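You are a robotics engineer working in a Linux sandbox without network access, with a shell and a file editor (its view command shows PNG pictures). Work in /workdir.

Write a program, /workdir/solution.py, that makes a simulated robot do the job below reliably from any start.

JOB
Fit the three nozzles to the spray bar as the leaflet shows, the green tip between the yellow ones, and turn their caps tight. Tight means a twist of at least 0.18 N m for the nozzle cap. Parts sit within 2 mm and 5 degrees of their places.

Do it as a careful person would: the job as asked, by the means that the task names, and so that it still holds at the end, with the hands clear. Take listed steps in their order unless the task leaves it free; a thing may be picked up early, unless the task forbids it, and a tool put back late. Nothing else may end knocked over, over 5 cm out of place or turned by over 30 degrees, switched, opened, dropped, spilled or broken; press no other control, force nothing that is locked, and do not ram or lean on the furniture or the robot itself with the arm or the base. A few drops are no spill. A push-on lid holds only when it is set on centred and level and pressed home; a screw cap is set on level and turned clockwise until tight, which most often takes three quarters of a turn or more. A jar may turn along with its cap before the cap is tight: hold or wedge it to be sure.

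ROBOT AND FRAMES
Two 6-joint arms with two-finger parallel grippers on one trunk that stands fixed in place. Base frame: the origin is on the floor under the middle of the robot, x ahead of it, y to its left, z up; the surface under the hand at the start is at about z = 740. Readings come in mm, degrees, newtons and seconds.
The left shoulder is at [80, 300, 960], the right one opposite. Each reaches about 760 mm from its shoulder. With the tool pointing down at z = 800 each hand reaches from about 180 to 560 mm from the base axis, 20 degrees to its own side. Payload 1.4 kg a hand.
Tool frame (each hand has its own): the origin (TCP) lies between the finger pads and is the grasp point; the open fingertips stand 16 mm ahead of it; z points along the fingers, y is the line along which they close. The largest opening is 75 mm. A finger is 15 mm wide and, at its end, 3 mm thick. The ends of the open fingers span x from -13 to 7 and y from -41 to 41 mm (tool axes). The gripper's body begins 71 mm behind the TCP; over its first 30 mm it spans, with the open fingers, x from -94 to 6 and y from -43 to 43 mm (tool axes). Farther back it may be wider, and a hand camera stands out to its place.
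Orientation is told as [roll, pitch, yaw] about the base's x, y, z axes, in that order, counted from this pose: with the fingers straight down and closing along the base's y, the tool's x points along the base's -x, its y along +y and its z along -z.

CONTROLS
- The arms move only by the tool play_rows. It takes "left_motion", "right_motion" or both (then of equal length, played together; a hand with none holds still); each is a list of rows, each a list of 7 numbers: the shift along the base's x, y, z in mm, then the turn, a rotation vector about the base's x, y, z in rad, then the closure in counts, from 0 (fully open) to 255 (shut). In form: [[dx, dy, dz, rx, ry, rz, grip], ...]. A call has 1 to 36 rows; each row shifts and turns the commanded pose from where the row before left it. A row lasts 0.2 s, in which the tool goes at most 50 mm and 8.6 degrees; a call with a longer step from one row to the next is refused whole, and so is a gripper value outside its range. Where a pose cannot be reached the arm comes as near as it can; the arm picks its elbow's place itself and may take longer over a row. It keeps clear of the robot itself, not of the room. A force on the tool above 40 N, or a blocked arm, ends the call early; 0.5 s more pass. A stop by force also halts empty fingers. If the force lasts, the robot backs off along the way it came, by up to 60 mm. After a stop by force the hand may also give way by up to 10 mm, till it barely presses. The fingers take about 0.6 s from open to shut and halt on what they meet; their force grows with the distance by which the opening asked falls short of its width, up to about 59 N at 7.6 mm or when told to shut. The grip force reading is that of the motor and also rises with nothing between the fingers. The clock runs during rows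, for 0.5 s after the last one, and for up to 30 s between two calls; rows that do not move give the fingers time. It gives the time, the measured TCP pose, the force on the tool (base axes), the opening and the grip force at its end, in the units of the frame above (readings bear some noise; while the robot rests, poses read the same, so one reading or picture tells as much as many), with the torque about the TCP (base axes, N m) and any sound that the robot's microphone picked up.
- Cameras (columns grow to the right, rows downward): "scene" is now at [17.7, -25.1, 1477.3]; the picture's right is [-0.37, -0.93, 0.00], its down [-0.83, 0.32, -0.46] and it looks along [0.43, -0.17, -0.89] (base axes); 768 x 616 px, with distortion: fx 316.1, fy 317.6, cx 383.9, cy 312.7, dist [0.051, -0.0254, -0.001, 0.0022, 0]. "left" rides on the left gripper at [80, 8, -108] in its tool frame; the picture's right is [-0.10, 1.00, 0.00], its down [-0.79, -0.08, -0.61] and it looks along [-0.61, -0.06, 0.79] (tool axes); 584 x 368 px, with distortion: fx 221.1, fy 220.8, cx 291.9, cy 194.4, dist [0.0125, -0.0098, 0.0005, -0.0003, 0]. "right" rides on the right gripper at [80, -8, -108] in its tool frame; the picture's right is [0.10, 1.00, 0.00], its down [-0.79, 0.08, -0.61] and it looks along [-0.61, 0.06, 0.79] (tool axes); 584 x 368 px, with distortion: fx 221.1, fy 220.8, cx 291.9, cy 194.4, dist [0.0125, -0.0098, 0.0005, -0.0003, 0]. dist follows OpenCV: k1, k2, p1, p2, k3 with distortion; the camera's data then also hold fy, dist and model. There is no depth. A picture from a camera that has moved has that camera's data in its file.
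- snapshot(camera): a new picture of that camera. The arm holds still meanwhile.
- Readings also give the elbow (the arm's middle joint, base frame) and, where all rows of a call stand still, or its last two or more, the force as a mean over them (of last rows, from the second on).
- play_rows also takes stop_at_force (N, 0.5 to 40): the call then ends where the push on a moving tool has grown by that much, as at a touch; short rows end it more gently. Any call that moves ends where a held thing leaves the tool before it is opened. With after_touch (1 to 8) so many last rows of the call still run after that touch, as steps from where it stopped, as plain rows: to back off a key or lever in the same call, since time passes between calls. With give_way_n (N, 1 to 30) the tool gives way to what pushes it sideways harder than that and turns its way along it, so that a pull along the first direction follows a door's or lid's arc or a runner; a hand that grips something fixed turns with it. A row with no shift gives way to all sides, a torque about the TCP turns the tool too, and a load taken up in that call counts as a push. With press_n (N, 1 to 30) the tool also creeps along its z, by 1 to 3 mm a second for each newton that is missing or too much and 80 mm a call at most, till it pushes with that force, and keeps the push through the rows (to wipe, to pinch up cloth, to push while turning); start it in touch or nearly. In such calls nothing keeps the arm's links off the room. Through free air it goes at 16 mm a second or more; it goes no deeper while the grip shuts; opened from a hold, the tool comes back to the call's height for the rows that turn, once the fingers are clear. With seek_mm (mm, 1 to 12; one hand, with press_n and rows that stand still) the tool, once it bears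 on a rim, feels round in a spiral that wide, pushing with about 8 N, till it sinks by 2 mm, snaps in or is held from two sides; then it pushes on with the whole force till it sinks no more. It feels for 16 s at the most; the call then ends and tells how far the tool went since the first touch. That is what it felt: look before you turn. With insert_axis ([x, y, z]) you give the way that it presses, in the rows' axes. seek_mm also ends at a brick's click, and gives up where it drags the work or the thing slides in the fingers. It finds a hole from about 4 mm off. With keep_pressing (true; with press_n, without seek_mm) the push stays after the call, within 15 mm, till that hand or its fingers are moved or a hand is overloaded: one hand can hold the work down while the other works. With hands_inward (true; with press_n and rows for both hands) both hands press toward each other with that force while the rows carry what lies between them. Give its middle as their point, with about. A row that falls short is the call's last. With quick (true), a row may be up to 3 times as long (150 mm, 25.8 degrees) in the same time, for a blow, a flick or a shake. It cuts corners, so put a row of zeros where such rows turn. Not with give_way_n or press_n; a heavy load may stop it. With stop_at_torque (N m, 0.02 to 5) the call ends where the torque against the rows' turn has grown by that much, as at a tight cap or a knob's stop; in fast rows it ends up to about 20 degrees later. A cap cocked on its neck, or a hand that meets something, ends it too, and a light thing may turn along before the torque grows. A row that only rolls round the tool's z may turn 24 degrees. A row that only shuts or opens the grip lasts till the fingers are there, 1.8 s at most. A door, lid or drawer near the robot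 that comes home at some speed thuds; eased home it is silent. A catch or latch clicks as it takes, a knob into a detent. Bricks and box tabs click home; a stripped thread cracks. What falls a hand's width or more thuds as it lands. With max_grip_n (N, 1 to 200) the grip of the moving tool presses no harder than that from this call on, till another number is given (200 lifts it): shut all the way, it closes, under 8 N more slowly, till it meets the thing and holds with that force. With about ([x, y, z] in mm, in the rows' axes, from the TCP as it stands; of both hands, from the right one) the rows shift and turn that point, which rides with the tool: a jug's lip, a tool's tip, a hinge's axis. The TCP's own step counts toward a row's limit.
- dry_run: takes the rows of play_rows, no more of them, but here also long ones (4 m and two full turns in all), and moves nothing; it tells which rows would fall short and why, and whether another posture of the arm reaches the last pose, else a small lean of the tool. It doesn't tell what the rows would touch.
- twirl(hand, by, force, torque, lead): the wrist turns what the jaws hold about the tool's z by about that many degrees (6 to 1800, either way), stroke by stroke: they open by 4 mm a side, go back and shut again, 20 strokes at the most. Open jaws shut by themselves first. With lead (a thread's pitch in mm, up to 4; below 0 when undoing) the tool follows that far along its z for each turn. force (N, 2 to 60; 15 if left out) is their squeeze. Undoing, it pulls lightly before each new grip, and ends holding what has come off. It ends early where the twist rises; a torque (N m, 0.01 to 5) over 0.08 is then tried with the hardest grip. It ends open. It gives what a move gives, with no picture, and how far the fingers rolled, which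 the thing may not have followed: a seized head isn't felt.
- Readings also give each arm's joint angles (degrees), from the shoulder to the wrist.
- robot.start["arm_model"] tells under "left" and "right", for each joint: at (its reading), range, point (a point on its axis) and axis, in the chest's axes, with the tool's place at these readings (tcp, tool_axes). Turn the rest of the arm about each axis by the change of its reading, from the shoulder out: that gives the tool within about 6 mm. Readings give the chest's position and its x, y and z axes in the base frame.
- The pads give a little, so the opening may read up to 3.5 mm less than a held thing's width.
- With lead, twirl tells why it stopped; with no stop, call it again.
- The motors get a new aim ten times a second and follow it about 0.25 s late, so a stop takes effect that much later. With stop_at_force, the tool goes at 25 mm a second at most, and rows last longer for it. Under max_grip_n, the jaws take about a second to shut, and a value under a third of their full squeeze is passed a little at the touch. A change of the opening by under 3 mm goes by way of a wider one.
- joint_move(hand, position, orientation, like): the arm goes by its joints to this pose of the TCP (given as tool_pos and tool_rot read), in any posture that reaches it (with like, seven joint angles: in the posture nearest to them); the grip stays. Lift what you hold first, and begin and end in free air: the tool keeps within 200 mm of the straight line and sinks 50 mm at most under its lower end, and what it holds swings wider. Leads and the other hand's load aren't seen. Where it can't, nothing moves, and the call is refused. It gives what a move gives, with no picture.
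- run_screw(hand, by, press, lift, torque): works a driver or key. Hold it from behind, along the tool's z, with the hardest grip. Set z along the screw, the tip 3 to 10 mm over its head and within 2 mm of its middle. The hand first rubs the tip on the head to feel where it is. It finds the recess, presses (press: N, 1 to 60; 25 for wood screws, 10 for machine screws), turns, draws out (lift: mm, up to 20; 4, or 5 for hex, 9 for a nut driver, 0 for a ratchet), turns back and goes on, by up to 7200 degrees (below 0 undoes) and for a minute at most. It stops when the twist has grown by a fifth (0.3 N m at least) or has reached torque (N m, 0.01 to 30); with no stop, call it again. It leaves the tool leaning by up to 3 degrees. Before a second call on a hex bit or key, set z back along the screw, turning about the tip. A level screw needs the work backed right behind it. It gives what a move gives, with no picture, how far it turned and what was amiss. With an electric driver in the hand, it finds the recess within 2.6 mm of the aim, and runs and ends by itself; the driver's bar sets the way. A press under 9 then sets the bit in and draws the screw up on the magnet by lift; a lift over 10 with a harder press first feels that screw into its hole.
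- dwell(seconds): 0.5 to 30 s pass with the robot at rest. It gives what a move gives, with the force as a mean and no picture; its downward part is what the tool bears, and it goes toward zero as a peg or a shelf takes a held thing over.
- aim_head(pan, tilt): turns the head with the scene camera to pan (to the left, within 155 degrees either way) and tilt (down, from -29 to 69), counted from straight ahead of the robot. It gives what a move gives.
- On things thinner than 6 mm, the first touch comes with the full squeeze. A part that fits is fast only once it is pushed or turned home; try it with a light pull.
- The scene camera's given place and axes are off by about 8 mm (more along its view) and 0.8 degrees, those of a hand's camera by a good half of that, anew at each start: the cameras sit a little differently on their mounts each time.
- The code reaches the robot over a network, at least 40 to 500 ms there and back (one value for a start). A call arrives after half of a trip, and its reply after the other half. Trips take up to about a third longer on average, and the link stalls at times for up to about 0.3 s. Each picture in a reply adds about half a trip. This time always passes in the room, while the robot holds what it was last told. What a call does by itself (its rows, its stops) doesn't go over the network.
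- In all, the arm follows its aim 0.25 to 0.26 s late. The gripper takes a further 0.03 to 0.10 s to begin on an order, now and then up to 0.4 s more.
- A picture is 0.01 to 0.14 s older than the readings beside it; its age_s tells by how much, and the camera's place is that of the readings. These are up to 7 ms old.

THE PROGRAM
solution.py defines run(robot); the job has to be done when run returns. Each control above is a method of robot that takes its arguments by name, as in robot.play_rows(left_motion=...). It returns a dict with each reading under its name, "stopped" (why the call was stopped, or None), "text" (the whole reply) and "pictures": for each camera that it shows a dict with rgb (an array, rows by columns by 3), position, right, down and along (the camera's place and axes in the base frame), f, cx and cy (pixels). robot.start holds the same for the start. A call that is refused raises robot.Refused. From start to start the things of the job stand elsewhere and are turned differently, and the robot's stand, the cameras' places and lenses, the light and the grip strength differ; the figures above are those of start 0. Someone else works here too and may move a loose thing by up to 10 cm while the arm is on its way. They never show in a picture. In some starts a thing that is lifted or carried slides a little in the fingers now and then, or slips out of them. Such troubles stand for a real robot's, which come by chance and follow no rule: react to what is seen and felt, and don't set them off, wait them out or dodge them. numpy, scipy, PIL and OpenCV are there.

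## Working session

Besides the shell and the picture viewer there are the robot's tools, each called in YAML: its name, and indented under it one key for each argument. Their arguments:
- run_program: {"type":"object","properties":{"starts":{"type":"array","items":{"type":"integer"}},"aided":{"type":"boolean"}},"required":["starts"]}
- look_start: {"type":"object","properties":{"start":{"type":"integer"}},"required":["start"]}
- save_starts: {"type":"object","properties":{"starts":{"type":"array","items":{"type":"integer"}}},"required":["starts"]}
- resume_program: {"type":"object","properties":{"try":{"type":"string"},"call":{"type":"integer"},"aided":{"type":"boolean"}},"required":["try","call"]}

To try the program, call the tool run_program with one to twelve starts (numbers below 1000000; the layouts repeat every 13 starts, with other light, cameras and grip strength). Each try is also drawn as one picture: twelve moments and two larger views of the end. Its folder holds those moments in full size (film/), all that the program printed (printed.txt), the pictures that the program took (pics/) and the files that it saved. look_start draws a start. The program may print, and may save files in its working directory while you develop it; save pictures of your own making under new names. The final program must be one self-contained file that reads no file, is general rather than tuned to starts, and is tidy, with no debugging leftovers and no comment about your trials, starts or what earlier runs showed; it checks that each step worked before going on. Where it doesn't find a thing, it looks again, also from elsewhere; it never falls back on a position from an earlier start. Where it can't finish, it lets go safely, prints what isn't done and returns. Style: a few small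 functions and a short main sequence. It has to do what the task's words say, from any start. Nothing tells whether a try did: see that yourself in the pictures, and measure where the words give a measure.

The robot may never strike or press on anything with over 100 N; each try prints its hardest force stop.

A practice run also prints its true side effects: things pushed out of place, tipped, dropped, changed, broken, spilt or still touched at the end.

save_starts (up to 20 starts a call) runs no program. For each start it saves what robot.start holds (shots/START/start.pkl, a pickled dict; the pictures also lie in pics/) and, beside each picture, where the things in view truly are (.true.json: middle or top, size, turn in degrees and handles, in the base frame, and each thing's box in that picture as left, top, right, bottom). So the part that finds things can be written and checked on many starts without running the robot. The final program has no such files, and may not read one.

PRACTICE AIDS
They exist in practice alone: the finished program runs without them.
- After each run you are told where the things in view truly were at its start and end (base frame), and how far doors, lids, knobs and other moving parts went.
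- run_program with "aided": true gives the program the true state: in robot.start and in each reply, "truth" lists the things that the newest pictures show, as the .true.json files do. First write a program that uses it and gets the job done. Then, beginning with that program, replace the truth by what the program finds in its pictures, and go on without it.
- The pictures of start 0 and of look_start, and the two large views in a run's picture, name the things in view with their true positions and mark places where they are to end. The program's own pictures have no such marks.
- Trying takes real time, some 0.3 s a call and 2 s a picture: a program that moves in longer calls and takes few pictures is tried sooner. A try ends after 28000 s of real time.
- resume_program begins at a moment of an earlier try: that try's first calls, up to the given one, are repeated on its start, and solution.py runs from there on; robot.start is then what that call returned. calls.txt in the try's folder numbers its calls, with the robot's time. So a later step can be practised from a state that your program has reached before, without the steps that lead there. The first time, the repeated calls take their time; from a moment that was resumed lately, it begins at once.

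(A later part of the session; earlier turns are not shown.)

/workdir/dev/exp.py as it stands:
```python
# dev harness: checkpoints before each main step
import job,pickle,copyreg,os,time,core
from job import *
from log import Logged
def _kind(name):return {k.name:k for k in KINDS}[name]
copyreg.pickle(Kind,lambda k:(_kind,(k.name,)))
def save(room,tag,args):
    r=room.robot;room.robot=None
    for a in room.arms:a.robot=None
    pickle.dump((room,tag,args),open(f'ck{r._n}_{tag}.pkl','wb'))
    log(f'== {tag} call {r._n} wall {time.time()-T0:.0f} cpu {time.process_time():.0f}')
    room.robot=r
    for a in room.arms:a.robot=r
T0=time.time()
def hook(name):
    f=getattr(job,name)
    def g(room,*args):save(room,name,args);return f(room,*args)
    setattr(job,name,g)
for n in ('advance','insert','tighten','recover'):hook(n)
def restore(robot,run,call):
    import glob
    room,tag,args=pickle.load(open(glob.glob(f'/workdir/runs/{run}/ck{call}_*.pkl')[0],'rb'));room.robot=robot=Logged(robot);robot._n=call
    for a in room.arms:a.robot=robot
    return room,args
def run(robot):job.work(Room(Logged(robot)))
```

```bash
cd /workdir; ls; ls dev; wc -l dev/*.py; cat solution.py
```

```text
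dev
m0.png
m1.png
m2.png
pics
runs
shots
solution.py
start0
z.png
M0.pkl
__pycache__
an1.py
an2.py
an3.py
an4.py
an5.py
an6.py
an7.py
an8.py
an9.py
arms.py
barmodel.py
barviews.pkl
base.py
ck_cap.pkl
ck_cap2.pkl
core.py
data.py
dev.txt
dims.py
dims2.py
ed.py
exp.py
geo.py
job.py
kin.py
log.py
mont.py
parts.py
partviews.pkl
quiet.txt
rep.sh
room.py
show.py
t1.py
t2.py
t3.py
t4.py
t5.py
t6.py
t7.py
t8.py
tips.pkl
tips.py
tplan.py
vis.py
    15 dev/an1.py
    30 dev/an2.py
    13 dev/an3.py
     8 dev/an4.py
    15 dev/an5.py
    31 dev/an6.py
    44 dev/an7.py
    54 dev/an8.py
    13 dev/an9.py
   232 dev/arms.py
    18 dev/barmodel.py
    23 dev/base.py
   431 dev/core.py
    17 dev/data.py
    41 dev/dims.py
     4 dev/dims2.py
     4 dev/ed.py
    25 dev/exp.py
     9 dev/geo.py
   490 dev/job.py
    37 dev/kin.py
    22 dev/log.py
    15 dev/mont.py
    17 dev/parts.py
   300 dev/room.py
    18 dev/show.py
    13 dev/t1.py
    28 dev/t2.py
    26 dev/t3.py
     8 dev/t4.py
    27 dev/t5.py
    22 dev/t6.py
    19 dev/t7.py
    14 dev/t8.py
    41 dev/tips.py
    46 dev/tplan.py
   139 dev/vis.py
  2309 total
import sys;sys.path.insert(0,'/workdir/dev')
from exp import run
```

```bash
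cd /workdir/dev; cat core.py
```

```text
"""Fit strainers, tips and caps to the spray bar and turn the caps tight.

Lengths are in mm and angles in radians unless a name says degrees. Poses are 4 x 4 matrices.
The arms' readings are off by several degrees, so both arms are calibrated against the bar with
their own cameras, and every grasp and insertion is guided by outlines fitted to the pictures.
"""
import itertools
from dataclasses import dataclass, replace

import cv2
import numpy as np
from scipy.optimize import least_squares
from scipy.spatial.transform import Rotation

X, Y, Z = np.eye(3)
DEG = np.pi / 180
DOWN = np.diag([-1.0, 1.0, -1.0])      # the tool's axes with the fingers straight down
TABLE = 740.0
SOCKET_TOP = TABLE + 83.5
SOCKET_Y = (110.0, 0.0, -110.0)        # along the bar, from its middle socket


def log(*things):
    with np.printoptions(precision=2, suppress=True, linewidth=250):
        print(*[round(float(t), 2) if isinstance(t, (float, np.floating)) else t for t in things], file=LOGFILE, flush=True)


LOGFILE = open("dev.txt", "w")


def truth(room, arm, near):
    if "truth" not in room.robot.start:
        return ""
    things = room.robot.snapshot(camera=arm.side).get("truth") if arm else room.robot._truth
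    return " ".join(f"<{t['name'][:6]} {t['centre']} t{t['tilt']} y{t['yaw']}>" for t in things or []
                    if np.linalg.norm(np.array(t['centre'][:2]) - near[:2]) < 30 and 'holder' not in t['name'])


class Trouble(Exception):
    """A step did not work out; the caller looks again and retries."""


# ---------------------------------------------------------------- geometry

def unit(v):
    return v / np.maximum(np.linalg.norm(v, axis=-1, keepdims=True), 1e-12)


def rot(vector):
    return Rotation.from_rotvec(np.reshape(vector, (-1, 3))).as_matrix().reshape(np.shape(vector) + (3,))


def rotvec(R):
    return Rotation.from_matrix(R).as_rotvec()


def frame(p=(0, 0, 0), R=np.eye(3)):
    p, R = np.asarray(p, float), np.asarray(R, float)
    T = np.zeros(np.broadcast_shapes(p.shape[:-1], R.shape[:-2]) + (4, 4))
    T[..., :3, :3], T[..., :3, 3], T[..., 3, 3] = R, p, 1
    return T


def inv(T):
    return np.linalg.inv(T)


def apply(T, points):
    return np.asarray(points, float) @ T[:3, :3].T + T[:3, 3]


def shifted(T, by):
    return frame(T[..., :3, 3] + by, T[..., :3, :3])


def turned(T, vector, about):
    R = rot(vector)
    return frame(about + R @ (T[:3, 3] - about), R @ T[:3, :3])


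def nudged(T, step):
    return frame(T[:3, 3] + step[:3], rot(step[3:]) @ T[:3, :3])


def gap(T, T0):
    """The step that nudges T0 onto T."""
    return np.r_[T[:3, 3] - T0[:3, 3], rotvec(T[:3, :3] @ T0[:3, :3].T)]


def swing(a, b):
    """The shortest turn that takes direction a to direction b."""
    a, b = unit(np.asarray(a, float)), unit(np.asarray(b, float))
    axis = np.cross(a, b)
    if np.linalg.norm(axis) < 1e-6:
        axis = np.cross(a, X if abs(a[0]) < 0.9 else Y)
    return unit(axis) * np.arccos(np.clip(a @ b, -1, 1))


def lever(arm):
    """Carries a small step (shift, turn) of a body to its point `arm` away."""
    A = np.eye(6)
    A[:3, 3:] = np.cross(np.eye(3), arm).T
    return A


def spread(mm, degrees):
    return np.diag(np.r_[np.broadcast_to(mm, 3), np.broadcast_to(degrees, 3) * DEG] ** 2)


def heading(yaw, tilt):
    """The tool's axes when it faces along yaw with its fingers tilted forward from straight down."""
    yaw, tilt = np.broadcast_arrays(yaw, tilt)
    return Rotation.from_euler("yz", np.stack([-tilt, yaw], -1)).as_matrix() @ DOWN


def tilt_of(tool):
    return np.arctan2(-tool[2, 0], -tool[2, 2])


def yaw_of(tool):
    return np.arctan2(-tool[0, 1], tool[1, 1])


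# ---------------------------------------------------------------- shapes and their outlines

class Shape:
    """A solid made of rods (start, end, radius at each) and boxes (low, high corner).

    Its outline consists of the rods' flanks and of rims (centre, axis, radius); spots are
    circles on its surface, bounded by +1 (the shape's colour inside) or -1 (outside).
    """

    def __init__(self, flanks, rims=(), spots=(), rods=(), boxes=(), pitch=1.3):
        self.flanks = [(np.array(a, float), np.array(b, float), ra, rb) for a, b, ra, rb in flanks]
        self.rods = self.flanks + [(np.array(a, float), np.array(b, float), r, r) for a, b, r in rods]
        self.boxes, self.pitch = np.array(boxes, float), pitch
        circles = []
        for centre, axis, radius, *sign in list(rims) + list(spots):
            count = int(np.clip(6.3 * radius / pitch, 16, 44))
            out = rot(np.outer(np.arange(count) * 2 * np.pi / count, axis)) @ unit(np.cross(axis, (1, 2, 3)))
            circles.append(np.c_[centre + radius * out, out, np.tile(np.r_[axis, sum(sign)], (count, 1))])
        self.circles = np.vstack(circles)

    def crossed(self, points, eye, behind=False, shrink=0.35):
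        """Whether the solid lies between each point and the eye (or anywhere on that line)."""
        way, first = eye - points, -np.inf if behind else 0.0
        hit = np.zeros(len(points), bool)

        def slab(origin, step, low, high):
            step = np.where(np.abs(step) < 1e-9, 1e-9, step)
            return np.sort([(low - origin) / step, (high - origin) / step], axis=0)

        for a, b, ra, rb in self.rods:
            length, axis = np.linalg.norm(b - a), unit(b - a)
            height, climb = (points - a) @ axis, way @ axis
            o, d = points - a - np.outer(height, axis), way - np.outer(climb, axis)
            A, B = (d * d).sum(1) + 1e-9, (o * d).sum(1)
            square = B * B - A * ((o * o).sum(1) - (min(ra, rb) - shrink) ** 2)
            root = np.sqrt(np.maximum(square, 0))
            enter, leave = slab(height, climb, shrink, length - shrink)
            enter, leave = np.maximum(enter, (-B - root) / A), np.minimum(leave, (-B + root) / A)
            hit |= (square > 0) & (np.maximum(enter, first) < np.minimum(leave, 1))
        for low, high in self.boxes:
            enter, leave = slab(points, way, low, high)
            hit |= np.maximum(enter.max(1), first) < np.minimum(leave.min(1), 1)
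        return hit

    def outline(self, eye):
        """Points, tangents and outward directions of the edges that are seen from the eye."""
        P, out, axis, sign = np.split(self.circles, [3, 6, 9], axis=1)
        face, flank, spot = ((eye - P) * axis).sum(1) > 0, ((eye - P) * out).sum(1) > 0, sign[:, 0] != 0
        edges = np.c_[P, np.cross(axis, out), np.where(sign != 0, out * sign, out + axis)]
        spots, edges = edges[spot & face], [edges[~spot & (face != flank)]]
        for a, b, ra, rb in self.flanks:
            length, axis = np.linalg.norm(b - a), unit(b - a)
            height = (eye - a) @ axis
            radial = eye - a - height * axis
            cosine = (ra + (rb - ra) * height / length) / max(np.linalg.norm(radial), 1e-6)
            count = int(np.clip(length / self.pitch, 2, 22))
            for side in (1, -1) if abs(cosine) < 0.98 else ():
                out = cosine * unit(radial) + side * np.sqrt(1 - cosine ** 2) * np.cross(axis, unit(radial))
                p0, p1 = a + ra * out, b + rb * out
                along = (np.arange(count)[:, None] + 0.5) / count
                edges.append(np.c_[p0 + along * (p1 - p0), np.tile(np.r_[unit(p1 - p0), out], (count, 1))])
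        edges = np.vstack(edges)
        edges = edges[~self.crossed(edges[:, :3] + 0.3 * edges[:, 6:], eye, behind=True)]
        return np.split(np.vstack([edges, spots[~self.crossed(spots[:, :3], eye)]]), 3, axis=1)


def bar_shape(open_sockets=(True, True, True)):
    """The spray bar; its origin is the middle of the centre socket's mouth."""
    flanks = [((0, a, -49), (0, b, -49), 11.5, 11.5)
              for a, b in ((-198, -182), (-155, -129), (-91, -19), (19, 91), (129, 155), (182, 198))]
    flanks += [((0, 201 * s, -49), (0, 213.4 * s, -49), 14, 14) for s in (1, -1)]
    boxes = [((-18, y - 11, -83.5), (18, y + 11, -31)) for y in (168, -168)]
    rims, spots, rods = [((0, -213.9, -49), -Y, 13.7)], [], [((0, -200, -49), (0, 200, -49), 11.5)]
    for y, is_open in zip(SOCKET_Y, open_sockets):
        flanks += [((0, y, -29), (0, y, -12), 12.27, 12.27), ((0, y, -11), (0, y, -0.6), 12.53, 12.53),
                   ((-18, y, -49.45), (-29.2, y, -49.45), 10.54, 10.54)]
        rods += [((0, y, -34), (0, y, 0), 11.5), ((0, y, -49.45), (-30.2, y, -49.45), 10)]
        rims += [((0, y, -0.3), Z, 12.24), ((-29.7, y, -49.45), -X, 10.24)]
        spots += [((0, y, 0), Z, 8.76, 1)] * is_open
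        boxes += [((-15, y - 16, -64), (15, y + 16, -33))]
    return Shape(flanks, rims, spots, rods, boxes, pitch=2.5)


def lathe(*pieces, spots=()):
    """A part turned about z from pieces (low, high, radius at each); its origin is its foot."""
    rims = [(h * Z, s * Z, r) for low, high, r0, r1 in pieces for h, s, r in ((low, -1, r0), (high, 1, r1))]
    return Shape([(low * Z, high * Z, r0, r1) for low, high, r0, r1 in pieces], rims, spots)


@dataclass(eq=False)
class Kind:
    """A kind of part: what it looks like, and how it is held and seated."""

    name: str
    shape: Shape
    hue: tuple          # the bounds of its redness and of its blueness
    tint: tuple         # the mix of red, green and blue that makes it stand out
    height: float
    radius: float
    lying: float        # how far its axis is from upright when it lies
    steady: float       # how far it may lean and still settle upright
    pinch: float        # how far above its foot the fingers end when it stands
    waist: float        # where along its axis it is pinched when it does not stand
    depth: float        # its foot's height over the socket's mouth when it is let go ...
    seat: float         # ... and in the end


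STRAINER = Kind("blue strainer", lathe((0, 20, 6, 6), (20, 24.4, 6.4, 6.4), (24.4, 26, 8.4, 8.4),
                                       spots=[(26 * Z, Z, 3.9, -1)]),
                hue=((-0.8, 0.6), (0.25, 9)), tint=(0, -1, 1), height=26.3, radius=8.5,
                lying=84 * DEG, steady=12 * DEG, pinch=16.5, waist=13, depth=-11, seat=-30.6)
YELLOW = Kind("yellow tip", lathe((0, 4.3, 8.3, 8.3), (4.3, 15.2, 5.85, 5.65), (15.2, 17.2, 5.65, 4)),
              hue=((0.25, 1.2), (-9, -0.42)), tint=(0, 1, -1), height=18.4, radius=8.5,
              lying=102 * DEG, steady=33 * DEG, pinch=7.5, waist=12, depth=-4, seat=-4)
GREEN = replace(YELLOW, name="green tip", hue=((-9, 0), (-9, -0.26)))
CAP = Kind("cap", lathe((0, 14.4, 16.4, 16.9)),
           hue=((1, 9), (-0.42, 0.6)), tint=(1, -1, 0), height=14.8, radius=17,
           lying=90 * DEG, steady=25 * DEG, pinch=3, waist=7.4, depth=-5, seat=-10)
KINDS = (STRAINER, YELLOW, GREEN, CAP)
BAR_TINT = (1, -2, 0)


# ---------------------------------------------------------------- pictures

class View:
    """A picture with the pose of its camera and a mask of what the gripper hides."""

    def __init__(self, picture):
        self.rgb = picture["rgb"].astype(np.float32)
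        axes = np.array([picture["right"], picture["down"], picture["along"]]).T
        self.pose = frame(picture["position"], rot(rotvec(axes)))
        self.focal = np.array([picture["f"], picture.get("fy", picture["f"])])
        self.centre = np.array([picture["cx"], picture["cy"]])
        self.dist = np.array(picture.get("dist", np.zeros(5)), float)
        self.hidden = np.zeros(self.rgb.shape[:2], bool)
        self.table = np.zeros(3)

    def colours(self):
        """Each pixel's redness, blueness and brightness, counted from the table's."""
        red, green, blue = np.moveaxis(np.log(cv2.GaussianBlur(self.rgb, (0, 0), 0.8) + 10), -1, 0)
        return np.float32(np.dstack([red - green, blue - green, green]) - self.table)

    def blobs(self, kind):
        """The patches that have this kind's colour, as arrays of pixels, the largest first."""
        hue, (low, high) = self.colours()[..., :2], np.transpose(kind.hue)
        mask = ((hue > low) & (hue < high)).all(-1) & ~self.hidden
        count, labels = cv2.connectedComponents(cv2.dilate(mask.astype(np.uint8), np.ones((3, 3), np.uint8)))
        pixels, labels = np.argwhere(mask)[:, ::-1], labels[mask]
        return sorted((pixels[labels == k] for k in range(1, count)), key=len, reverse=True)

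    @property
    def eye(self):
        return self.pose[:3, 3]

    def local(self, points):
        return (points - self.eye) @ self.pose[:3, :3]

    def project(self, points):
        Q = self.local(points)
        x, y = np.moveaxis(np.clip(Q[..., :2] / np.maximum(Q[..., 2:], 1e-3), -1.8, 1.8), -1, 0)
        r = x * x + y * y
        k1, k2, p1, p2, k3 = self.dist
        gain = 1 + r * (k1 + r * (k2 + r * k3))
        return self.centre + self.focal * np.stack([x * gain + 2 * p1 * x * y + p2 * (r + 2 * x * x),
                                                    y * gain + 2 * p2 * x * y + p1 * (r + 2 * y * y)], -1)

    def rays(self, pixels):
        K = np.array([[self.focal[0], 0, self.centre[0]], [0, self.focal[1], self.centre[1]], [0, 0, 1]])
        flat = cv2.undistortPoints(np.array(pixels, float).reshape(-1, 1, 2), K, self.dist).reshape(-1, 2)
        return unit(np.c_[flat, np.ones(len(flat))] @ self.pose[:3, :3].T)

    def on_level(self, pixel, z):
        ray = self.rays(pixel)[0]
        return self.eye + ray * (z - self.eye[2]) / min(ray[2], -1e-3)

    def sees(self, points, margin=2):
        uv = self.project(points)
        inside = ((uv > margin) & (uv < np.array(self.hidden.shape[::-1]) - 1 - margin)).all(-1)
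        at = np.where(inside[..., None], uv, 0).round().astype(int)
        return inside & (self.local(points)[..., 2] > 15) & ~self.hidden[at[..., 1], at[..., 0]]

    def sample(self, image, points):
        uv = self.project(points).astype(np.float32)
        return cv2.remap(image, uv.reshape(len(uv), -1, 2), None, cv2.INTER_LINEAR).reshape(
            uv.shape[:-1] + image.shape[2:])

    def cover(self, hulls, grow):
        """Marks the convex hulls of these sets of points as hidden."""
        mask = np.zeros(self.hidden.shape, np.uint8)
        for points in hulls:
            points = points[self.local(points)[:, 2] > 5]
            if len(points):
                cv2.fillConvexPoly(mask, cv2.convexHull(self.project(points).round().astype(np.int32)), 1)
        self.hidden |= cv2.dilate(mask, np.ones((2 * grow + 1,) * 2, np.uint8)) > 0


def seen_outline(view, shape, pose, others=()):
    """The visible outline's points in the room, their pixels and their outward normals there."""
    P, tangent, out = shape.outline(apply(inv(pose), view.eye))
    P = apply(pose, P)
    seen = view.sees(P)
    for other, at in others:
        seen &= ~other.crossed(apply(inv(at), P), apply(inv(at), view.eye), shrink=-1.0)
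    P, tangent, out = P[seen], tangent[seen] @ pose[:3, :3].T, out[seen] @ pose[:3, :3].T
    uv = view.project(P)
    normal = unit((view.project(P + 0.1 * tangent) - uv)[:, ::-1] * [1, -1])
    return P, uv, normal * np.sign(((view.project(P + 0.1 * out) - uv) * normal).sum(1))[:, None]


def find_edges(image, uv, normal, reach):
    """How far along each normal the image falls most steeply, and how clear that edge is (0 to 1)."""
    steps = np.arange(-reach - 2, reach + 2.01, 0.5)
    grid, across = uv[:, None] + steps[:, None] * normal[:, None], normal[:, None, ::-1] * [1, -1]
    profile = sum(cv2.remap(image, (grid + k * across).astype(np.float32), None, cv2.INTER_CUBIC,
                            borderMode=cv2.BORDER_REPLICATE) for k in (-0.8, 0, 0.8)) / 3
    taps = np.arange(-2, 2.01, 0.5)
    taps = -taps * np.exp(-taps ** 2 / 1.28)
    fall = cv2.filter2D(profile, -1, np.float32([taps / taps[taps > 0].sum()]))[:, 3:-3]
    before, here, after, steps = fall[:, :-2], fall[:, 1:-1], fall[:, 2:], steps[4:-4]
    merit = ((here >= before) & (here > after)) * np.sqrt(np.maximum(here, 0)) * np.exp(-0.5 * (steps / reach) ** 2)
    best = np.arange(len(uv)), merit.argmax(1)
    a, b, c = before[best], here[best], after[best]
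    offset = steps[best[1]] + 0.5 * np.clip(0.5 * (a - c) / np.minimum(a - 2 * b + c, -1e-6), -1, 1)
    return offset, np.clip(b / 8 - 0.5, 0, 1) * (merit[best] > 0)


class Fit:
    """A fitted pose, its covariance, and how much of the outline met an edge (a count, a share)."""

    def __init__(self, pose, cov, met=0.0, share=0.0):
        self.pose, self.cov, self.met, self.share = pose, cov, met, share


def fit_outline(shape, tint, views, prior, cov, start=None, others=(), reaches=(6, 4, 3, 2, 2)):
    """Moves the shape until its outline lies on the edges in all views.

    Blur makes outlines look a little wider or narrower, so each view has that as an unknown too.
    """
    pose, size = prior if start is None else start, 6 + len(views)
    images = [view.rgb @ np.float32(tint) for view in views]
    weight = np.eye(size) / 0.3 ** 2
    weight[:6, :6] = np.linalg.inv(cov)
    for reach in reaches:
        rows = []
        for k, (view, image) in enumerate(zip(views, images)):
            P, uv, normal = seen_outline(view, shape, pose, others)
            if len(P):
                Q = view.local(P)
                m = normal * view.focal / Q[:, 2:]
                push = np.c_[m, -(m * Q[:, :2]).sum(1) / Q[:, 2]] @ view.pose[:3, :3].T
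                rows.append(np.c_[push, np.cross(P - pose[:3, 3], push), np.tile(np.eye(len(views))[k], (len(P), 1)),
                                  np.transpose(find_edges(image, uv, normal, reach))])
        if not rows:
            return Fit(prior, cov)
        rows = np.vstack(rows)
        J, offset, clear = rows[:, :-2], rows[:, -2], rows[:, -1]
        pull, step = weight @ np.r_[gap(pose, prior), np.zeros(len(views))], np.zeros(size)
        for scale in np.maximum(reach / np.array([2, 3, 3]), 0.7):
            w = clear / (1 + ((offset - J @ step) / scale) ** 2) ** 2 / max(reach / 3, 0.8) ** 2
            H = J.T @ (J * w[:, None]) + weight
            step = np.linalg.solve(H, J.T @ (w * offset) - pull)
        pose = nudged(pose, step[:6])
    met = clear * (np.abs(offset - J @ step) < 0.9)
    return Fit(pose, np.linalg.inv(H)[:6, :6], met.sum(), met.mean())


def search_outline(shape, tint, view, prior, cov, span, ranges=(1.0,), others=()):
    """Like fit_outline, for a shape that may lie up to `span` pixels from where it is expected."""
    image = cv2.GaussianBlur(view.rgb @ np.float32(tint), (0, 0), 1.5)
    slope = np.array(np.gradient(image))[::-1]
    slope = np.pad(slope / (np.hypot(*slope) + 4) * ~view.hidden, ((0, 0), (span, span), (span, span)))
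    guesses = []
    for scale in ranges:
        pose = shifted(prior, (prior[:3, 3] - view.eye) * (scale - 1))
        _, uv, normal = seen_outline(view, shape, pose, others)
        votes = np.zeros((2 * span + 1,) * 2)
        for (u, v), n in zip(uv.round().astype(int), normal):
            patch = slope[:, v:v + 2 * span + 1, u:u + 2 * span + 1]
            votes += np.maximum(-n[0] * patch[0] - n[1] * patch[1], 0) ** 3
        for _ in range(3 if len(uv) else 0):
            v, u = np.unravel_index(votes.argmax(), votes.shape)
            turn = swing(*view.rays([uv.mean(0), uv.mean(0) + (u - span, v - span)]))
            guesses.append((votes[v, u], turned(pose, turn, view.eye)))
            votes[max(v - 5, 0):v + 6, max(u - 5, 0):u + 6] = 0
    guesses = sorted(guesses, key=lambda guess: -guess[0])[:1 + len(ranges)]
    fits = [fit_outline(shape, tint, [view], prior, cov, start, others, (8, 6, 4, 3, 2, 2)) for _, start in guesses]
    return max(fits, key=lambda fit: fit.met, default=Fit(prior, cov))


def find_fingertips(view, guesses):
    """The pixels of the two dark fingers' ends near the guessed ones, or None if the table behind them is not bare."""
    green, colours = cv2.GaussianBlur(view.rgb[..., 1], (0, 0), 0.6), view.colours()
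    up = unit((guesses[1] - guesses[0])[::-1] * [1, -1])
    up, ends = -up * np.sign(up[1]), []
    for guess in guesses:
        u, v = (guess - (34, 28)).round().astype(int)
        window = np.s_[v:v + 68, u:u + 68]
        patch = cv2.resize(green[window], None, fx=8, fy=8, interpolation=cv2.INTER_CUBIC)
        dark, table = np.percentile(patch, 4), np.median(patch[:160])
        labels = cv2.connectedComponents((patch < 0.42 * dark + 0.58 * table).astype(np.uint8))[1]
        finger = np.bincount(labels[-1], minlength=2)[1:].argmax() + 1
        pixels = (np.argwhere(labels == finger)[:, ::-1] + 0.5) / 8 - 0.5 + (u, v)
        if len(pixels) < 500 or patch.max() > 1.35 * table or np.abs(colours[window][..., 1]).max() > 0.35:
            return None
        top = np.sort(pixels @ up)[-20]
        middle = pixels[pixels @ up > top - 3].mean(0)
        ends.append(middle + (top - middle @ up) * up)
    return np.array(ends)
```

```bash
cd /workdir/dev; cat arms.py
```

```text
from core import *


# ---------------------------------------------------------------- the arms

FINGER_END = np.array([7.0, 1.3, 13.0])      # the corner that the hand's camera sees, with the jaws shut
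PAD = np.array([-0.5, 0.0, 6.0])             # the point between the pads at which things are pinched
JOINT_LOW = np.array([-120, -60, 14, -68, -80, -111]) * DEG
JOINT_HIGH = np.array([120, 110, 150, 96, 80, 111]) * DEG
FRICTION = np.array([0.22, 0.75, 0.3, 0.45, 0.33, 0.3]) * DEG      # how far each joint trails its command


def beads(*rows):
    """Balls (x, y, z, radius) strung evenly from one to another: (first, last, count)."""
    return np.vstack([np.linspace(*row) for row in rows])


FINGER = beads(((5.5, 1.5, 11.5, 1.5), (-3.5, 1.5, 11.5, 1.5), 3), ((5, 2, 6, 2), (1, 7, -20, 7), 4),
               ((-3, 11, -33, 11), (-6, 17, -50, 15), 2), ((-8, 2, 6, 2), (-26, 7, -16, 7), 4),
               ((-37, 11, -29, 10), (-70, 14, -46, 12), 3), ((-86, 8, -48, 8), (-86, 24, -50, 8), 2))
HAND = beads(((-9, -28, -75, 17), (-9, 28, -75, 17), 3), ((-79, -28, -75, 17), (-79, 28, -75, 17), 3),
             ((-50, 0, -100, 42), (-44, 0, -166, 42), 3), ((5, 0, -124, 9), (62, 0, -122, 9), 4),
             ((85, 0, -119, 18), (85, 0, -119, 18), 1))
LINKS = beads(((0, 1, 0, 0, 0, 50), (0, 0, 1, 0, 0, 50), 5), ((0, 0, 0.8, 0.2, 0, 50), (0, 0, 0, 1, 0, 45), 5),
              ((0, 0, 0, 0.5, 0.5, 45), (0, 0, 0, 0, 1, 42), 2))      # weights of the joints' points, and a radius


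class Chain:
    """An arm's kinematics. The joints: swivel, shoulder, elbow, wrist pitch, wrist yaw, roll."""

    def __init__(self, start, side):
        model = start["arm_model"][side]
        points = np.array(model["point"]) + start["chest position"]
        axes = np.array(model["tool_axes"]).T
        tcp = np.array(model["tcp"]) + start["chest position"]
        wrist = points[6] + axes[:, 2] * ((points[5] - points[6]) @ axes[:, 2])
        self.base = np.r_[points[0, :2], points[1, 2]]
        self.links = np.linalg.norm(np.diff([self.base, points[1], points[3], points[4], wrist], axis=0), axis=1)
        self.wrist = (wrist - tcp) @ axes * (1, 0, 1)

    def forward(self, q):
        """The tool's poses and the points of base, shoulder, elbow, wrist pitch and wrist."""
        q = np.asarray(q, float)
        swivel, pitch = rot(q[..., :1] * Z), np.cumsum(q[..., 1:4], -1)[..., None]
        out = swivel[..., :, 0]
        steps = np.concatenate([out[..., None, :], np.sin(pitch) * out[..., None, :] + np.cos(pitch) * Z], -2)
        points = self.base + np.cumsum(np.concatenate([0 * steps[..., :1, :], steps * self.links[:, None]], -2), -2)
        R = swivel @ rot(pitch[..., 2, :] * Y) @ rot(q[..., 4:5] * X) @ rot(q[..., 5:] * Z)
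        return frame(points[..., 4, :] - R @ self.wrist, R), points

    def inverse(self, tool):
        """The joint angles for these poses, and whether each is well within reach."""
        R = tool[..., :3, :3]
        wrist = tool[..., :3, 3] + R @ self.wrist - self.base
        swivel = np.arctan2(wrist[..., 1], wrist[..., 0])
        R = rot(-swivel[..., None] * Z) @ R
        pitch = np.arctan2(R[..., 0, 2], R[..., 2, 2]) % (2 * np.pi)
        offset, upper, fore, hand = self.links
        r = np.hypot(wrist[..., 0], wrist[..., 1]) - offset - hand * np.sin(pitch)
        h = wrist[..., 2] - hand * np.cos(pitch)
        elbow = np.arccos(np.clip((r * r + h * h - upper ** 2 - fore ** 2) / (2 * upper * fore), -1, 1))
        shoulder = np.arctan2(r, h) - np.arctan2(fore * np.sin(elbow), upper + fore * np.cos(elbow))
        q = np.stack([swivel, shoulder, elbow, pitch - shoulder - elbow, np.arcsin(np.clip(-R[..., 1, 2], -1, 1)),
                      np.arctan2(R[..., 1, 0], R[..., 1, 1])], -1)
        return q, ((q > JOINT_LOW) & (q < JOINT_HIGH)).all(-1)

    def jacobian(self, q, mount=np.eye(4)):
        poses = self.forward(q + np.vstack([np.zeros(6), 1e-4 * np.eye(6)]))[0] @ mount
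        return np.array([gap(pose, poses[0]) for pose in poses[1:]]).T / 1e-4


def finger_hulls(tool, opening):
    """Sets of points whose convex hulls make up the fingers and the gripper's body."""
    sections = [[(7.5, 0, 13.5), (7.5, 3, 13.5), (-5.5, 0, 13.5), (-5.5, 3, 13.5)],
                [(8, 0, -15), (8, 13, -15), (-36, 0, -15), (-36, 13, -15)],
                [(8, 0, -44), (8, 26, -44), (-94, 0, -40), (-94, 32, -42)],
                [(8, 0, -62), (8, 32, -62), (-94, 0, -62), (-94, 32, -62)]]
    pieces = [(np.array(a + b) + opening / 2 * Y) * (1, side, 1)
              for a, b in zip(sections, sections[1:]) for side in (1, -1)]
    pieces.append(list(itertools.product((8, -94), (-46, 46), (-58, -100))))
    return [apply(tool, points) for points in pieces]


class Arm:
    """One arm. Its `q` and `tool` are the best estimates of where it truly is."""

    def __init__(self, robot, side):
        self.robot, self.side, self.sign = robot, side, 1 if side == "left" else -1
        self.chain = Chain(robot.start, side)
        self.offsets, self.table_colour, self.grip, self.load = np.zeros(6), np.zeros(3), 0, None
        self.take(robot.start)
        self.command, self.lag = self.reading, np.zeros(3)
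        self.mount = inv(self.reading) @ View(robot.start["pictures"][side]).pose

    def take(self, reply):
        axes = Rotation.from_euler("xyz", reply[self.side + "_tool_rot"], degrees=True).as_matrix() @ DOWN
        self.reading, self.reply = frame(reply[self.side + "_tool_pos"], axes), reply
        self.opening = reply[self.side + "_width"]

    @property
    def q(self):
        return self.chain.inverse(self.reading)[0] + self.offsets

    @property
    def tool(self):
        return self.chain.forward(self.q)[0]

    def home(self):
        return frame((250, 480 * self.sign, 990), heading(40 * DEG * self.sign, 0))

    def play(self, commands, **options):
        """Sends the tool through these commanded poses, a row each; tells what stopped it, if anything did."""
        for first in range(0, len(commands), 36):
            batch = [self.command] + list(commands[first:first + 36])
            rows = [[*map(float, gap(b, a)), self.grip] for a, b in zip(batch, batch[1:])]
            self.take(self.robot.play_rows(**{self.side + "_motion": rows}, **options))
            self.command = batch[-1]
            if self.reply["stopped"]:
                self.command = self.reading
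                return self.reply["stopped"]
            if np.linalg.norm(gap(self.command, self.reading) / (30, 30, 30, 0.13, 0.13, 0.13)) > 1:
                self.reset()
                return "it fell short"
        return None

    def reset(self):
        """Makes the measured pose the commanded one."""
        self.command = self.reading
        angles = Rotation.from_matrix(self.command[:3, :3] @ DOWN).as_euler("xyz", degrees=True)
        self.take(self.robot.joint_move(hand=self.side, position=self.command[:3, 3].tolist(),
                                        orientation=angles.tolist(), like=self.reply[self.side + "_joint angles"]))

    def follow(self, path, speed=150.0, **options):
        """Goes through the joint angles of `path`, leading each joint by its friction."""
        here, track = self.q, []
        aim = self.chain.inverse(self.command)[0] + self.offsets
        for goal in path:
            step = gap(*self.chain.forward([goal, here])[0])
            size = max(np.linalg.norm(step[:3]), 280 * np.linalg.norm(step[3:]), 170 * np.abs(goal - here).max())
            ahead = FRICTION * np.clip((goal - here) / (0.15 * DEG), -1, 1)
            count = int(size / (0.2 * speed)) + 1
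            track += list(np.linspace(here, goal, count + 1)[1:] + ahead)
            here = goal
        poses = [self.command]
        for q in track:
            for count in itertools.count(1):
                rows = self.chain.forward(np.linspace(aim, q, count + 1) - self.offsets)[0]
                steps = np.array([gap(b, a) for a, b in zip(rows, rows[1:])])
                if np.linalg.norm(steps[:, :3], axis=1).max() < 47 and np.linalg.norm(steps[:, 3:], axis=1).max() < 0.14:
                    break
            poses, aim = poses + list(rows[1:]), q
        return self.play(poses[1:], **options)

    def go(self, path, speed):
        stopped = self.follow(path, speed)
        if stopped:
            raise Trouble(f"the {self.side} arm did not get there: {stopped}")

    def slide(self, goal, speed=80.0):
        """Goes to a pose along the straight line."""
        step = gap(goal, self.tool)
        count = int(max(np.linalg.norm(step[:3]) / 20, np.linalg.norm(step[3:]) / (6 * DEG))) + 1
        q, _ = self.chain.inverse(np.array([nudged(self.tool, step * (k + 1) / count) for k in range(count)]))
        if ((q < JOINT_LOW - 8 * DEG) | (q > JOINT_HIGH + 4 * DEG)).any():
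            raise Trouble(f"the {self.side} arm does not reach")
        self.go(q, speed)

    def lower(self, goal, rise, about, free=True):
        """Comes down on a pose, turning a little about the vertical through a point; tells by how much it missed.

        The joints stick on short moves. On such a stroke all of them move and trail alike each time,
        so what a stroke through free air has missed is taken off the next one.
        """
        poses = np.array([shifted(turned(goal, 0.2 * DEG * height * Z, about), height * Z - self.lag)
                          for height in np.linspace(rise, 0, int(rise / 4.5) + 2)])
        self.slide(poses[0])
        self.go(self.chain.inverse(poses[1:])[0], 25)
        miss = self.tool[:3, 3] - goal[:3, 3]
        self.lag = np.clip(self.lag + 0.75 * free * miss, -7, 7)
        return miss

    def release(self, opening):
        """Stops pressing, lets go and rises clear."""
        self.play([self.reading])
        self.jaws(opening)
        self.load = None
        self.slide(shifted(self.tool, 40 * Z), 60)

    def jaws(self, opening, **options):
        self.grip = int(np.clip(round(255 * (1 - opening / 75)), 0, 255))
        self.play([self.command] * 2, **options)

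    def look(self):
        view = View(self.robot.snapshot(camera=self.side)["pictures"][self.side])
        view.pose, view.table = self.tool @ self.mount, self.table_colour
        view.cover(finger_hulls(self.tool, self.opening), 2)
        return view

    def find_mount(self):
        """Over bare table: learns the table's colour and, from the fingertips, where the camera sits on the hand."""
        A, b = [], []
        for opening in (75, 44):
            self.jaws(opening)
            view = self.look()
            self.table_colour = view.table = view.table + np.median(view.colours()[110:160, 200:390], (0, 1))
            ends = (FINGER_END + self.opening / 2 * Y) * np.array([(1, -1, 1), (1, 1, 1)])
            pixels = find_fingertips(view, view.project(apply(self.tool, ends)))
            if pixels is None:
                return False
            A += [np.eye(3) - np.outer(ray, ray) for ray in view.rays(pixels) @ self.tool[:3, :3]]
            b += [across @ end for across, end in zip(A[-2:], ends)]
        A, b = np.vstack(A), np.concatenate(b)
        place = np.linalg.lstsq(A, b, rcond=None)[0]
        if np.abs(A @ place - b).max() > 0.5:
            return False
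        self.mount[:3, 3] = place
        return True

    def body(self, q, opening=None):
        """The centres and radii of balls that stand for the arm with its load, or with empty jaws so far open."""
        tool, joints = self.chain.forward(q)
        finger = FINGER + (0, (self.opening if opening is None else opening) / 2, 0, 0)
        load = [self.load.balls()] if self.load and opening is None else []
        balls = np.vstack([finger, finger * (1, -1, 1, 1), HAND] + load)
        hand = np.einsum("...ij,nj->...ni", tool[..., :3, :3], balls[:, :3]) + tool[..., None, :3, 3]
        return np.concatenate([hand, LINKS[:, :5] @ joints], -2), np.r_[balls[:, 3], LINKS[:, 5]]

    def vantage(self, target, azimuth, elevation, distance, tilt, skew=0.0):
        """The tool's poses from which the camera looks down on a target."""
        R = heading(azimuth + skew, tilt)
        eye = target - heading(azimuth, np.pi / 2 - elevation)[..., 2] * np.asarray(distance)[..., None]
        return frame(eye - R @ self.mount[:3, 3], R)
```

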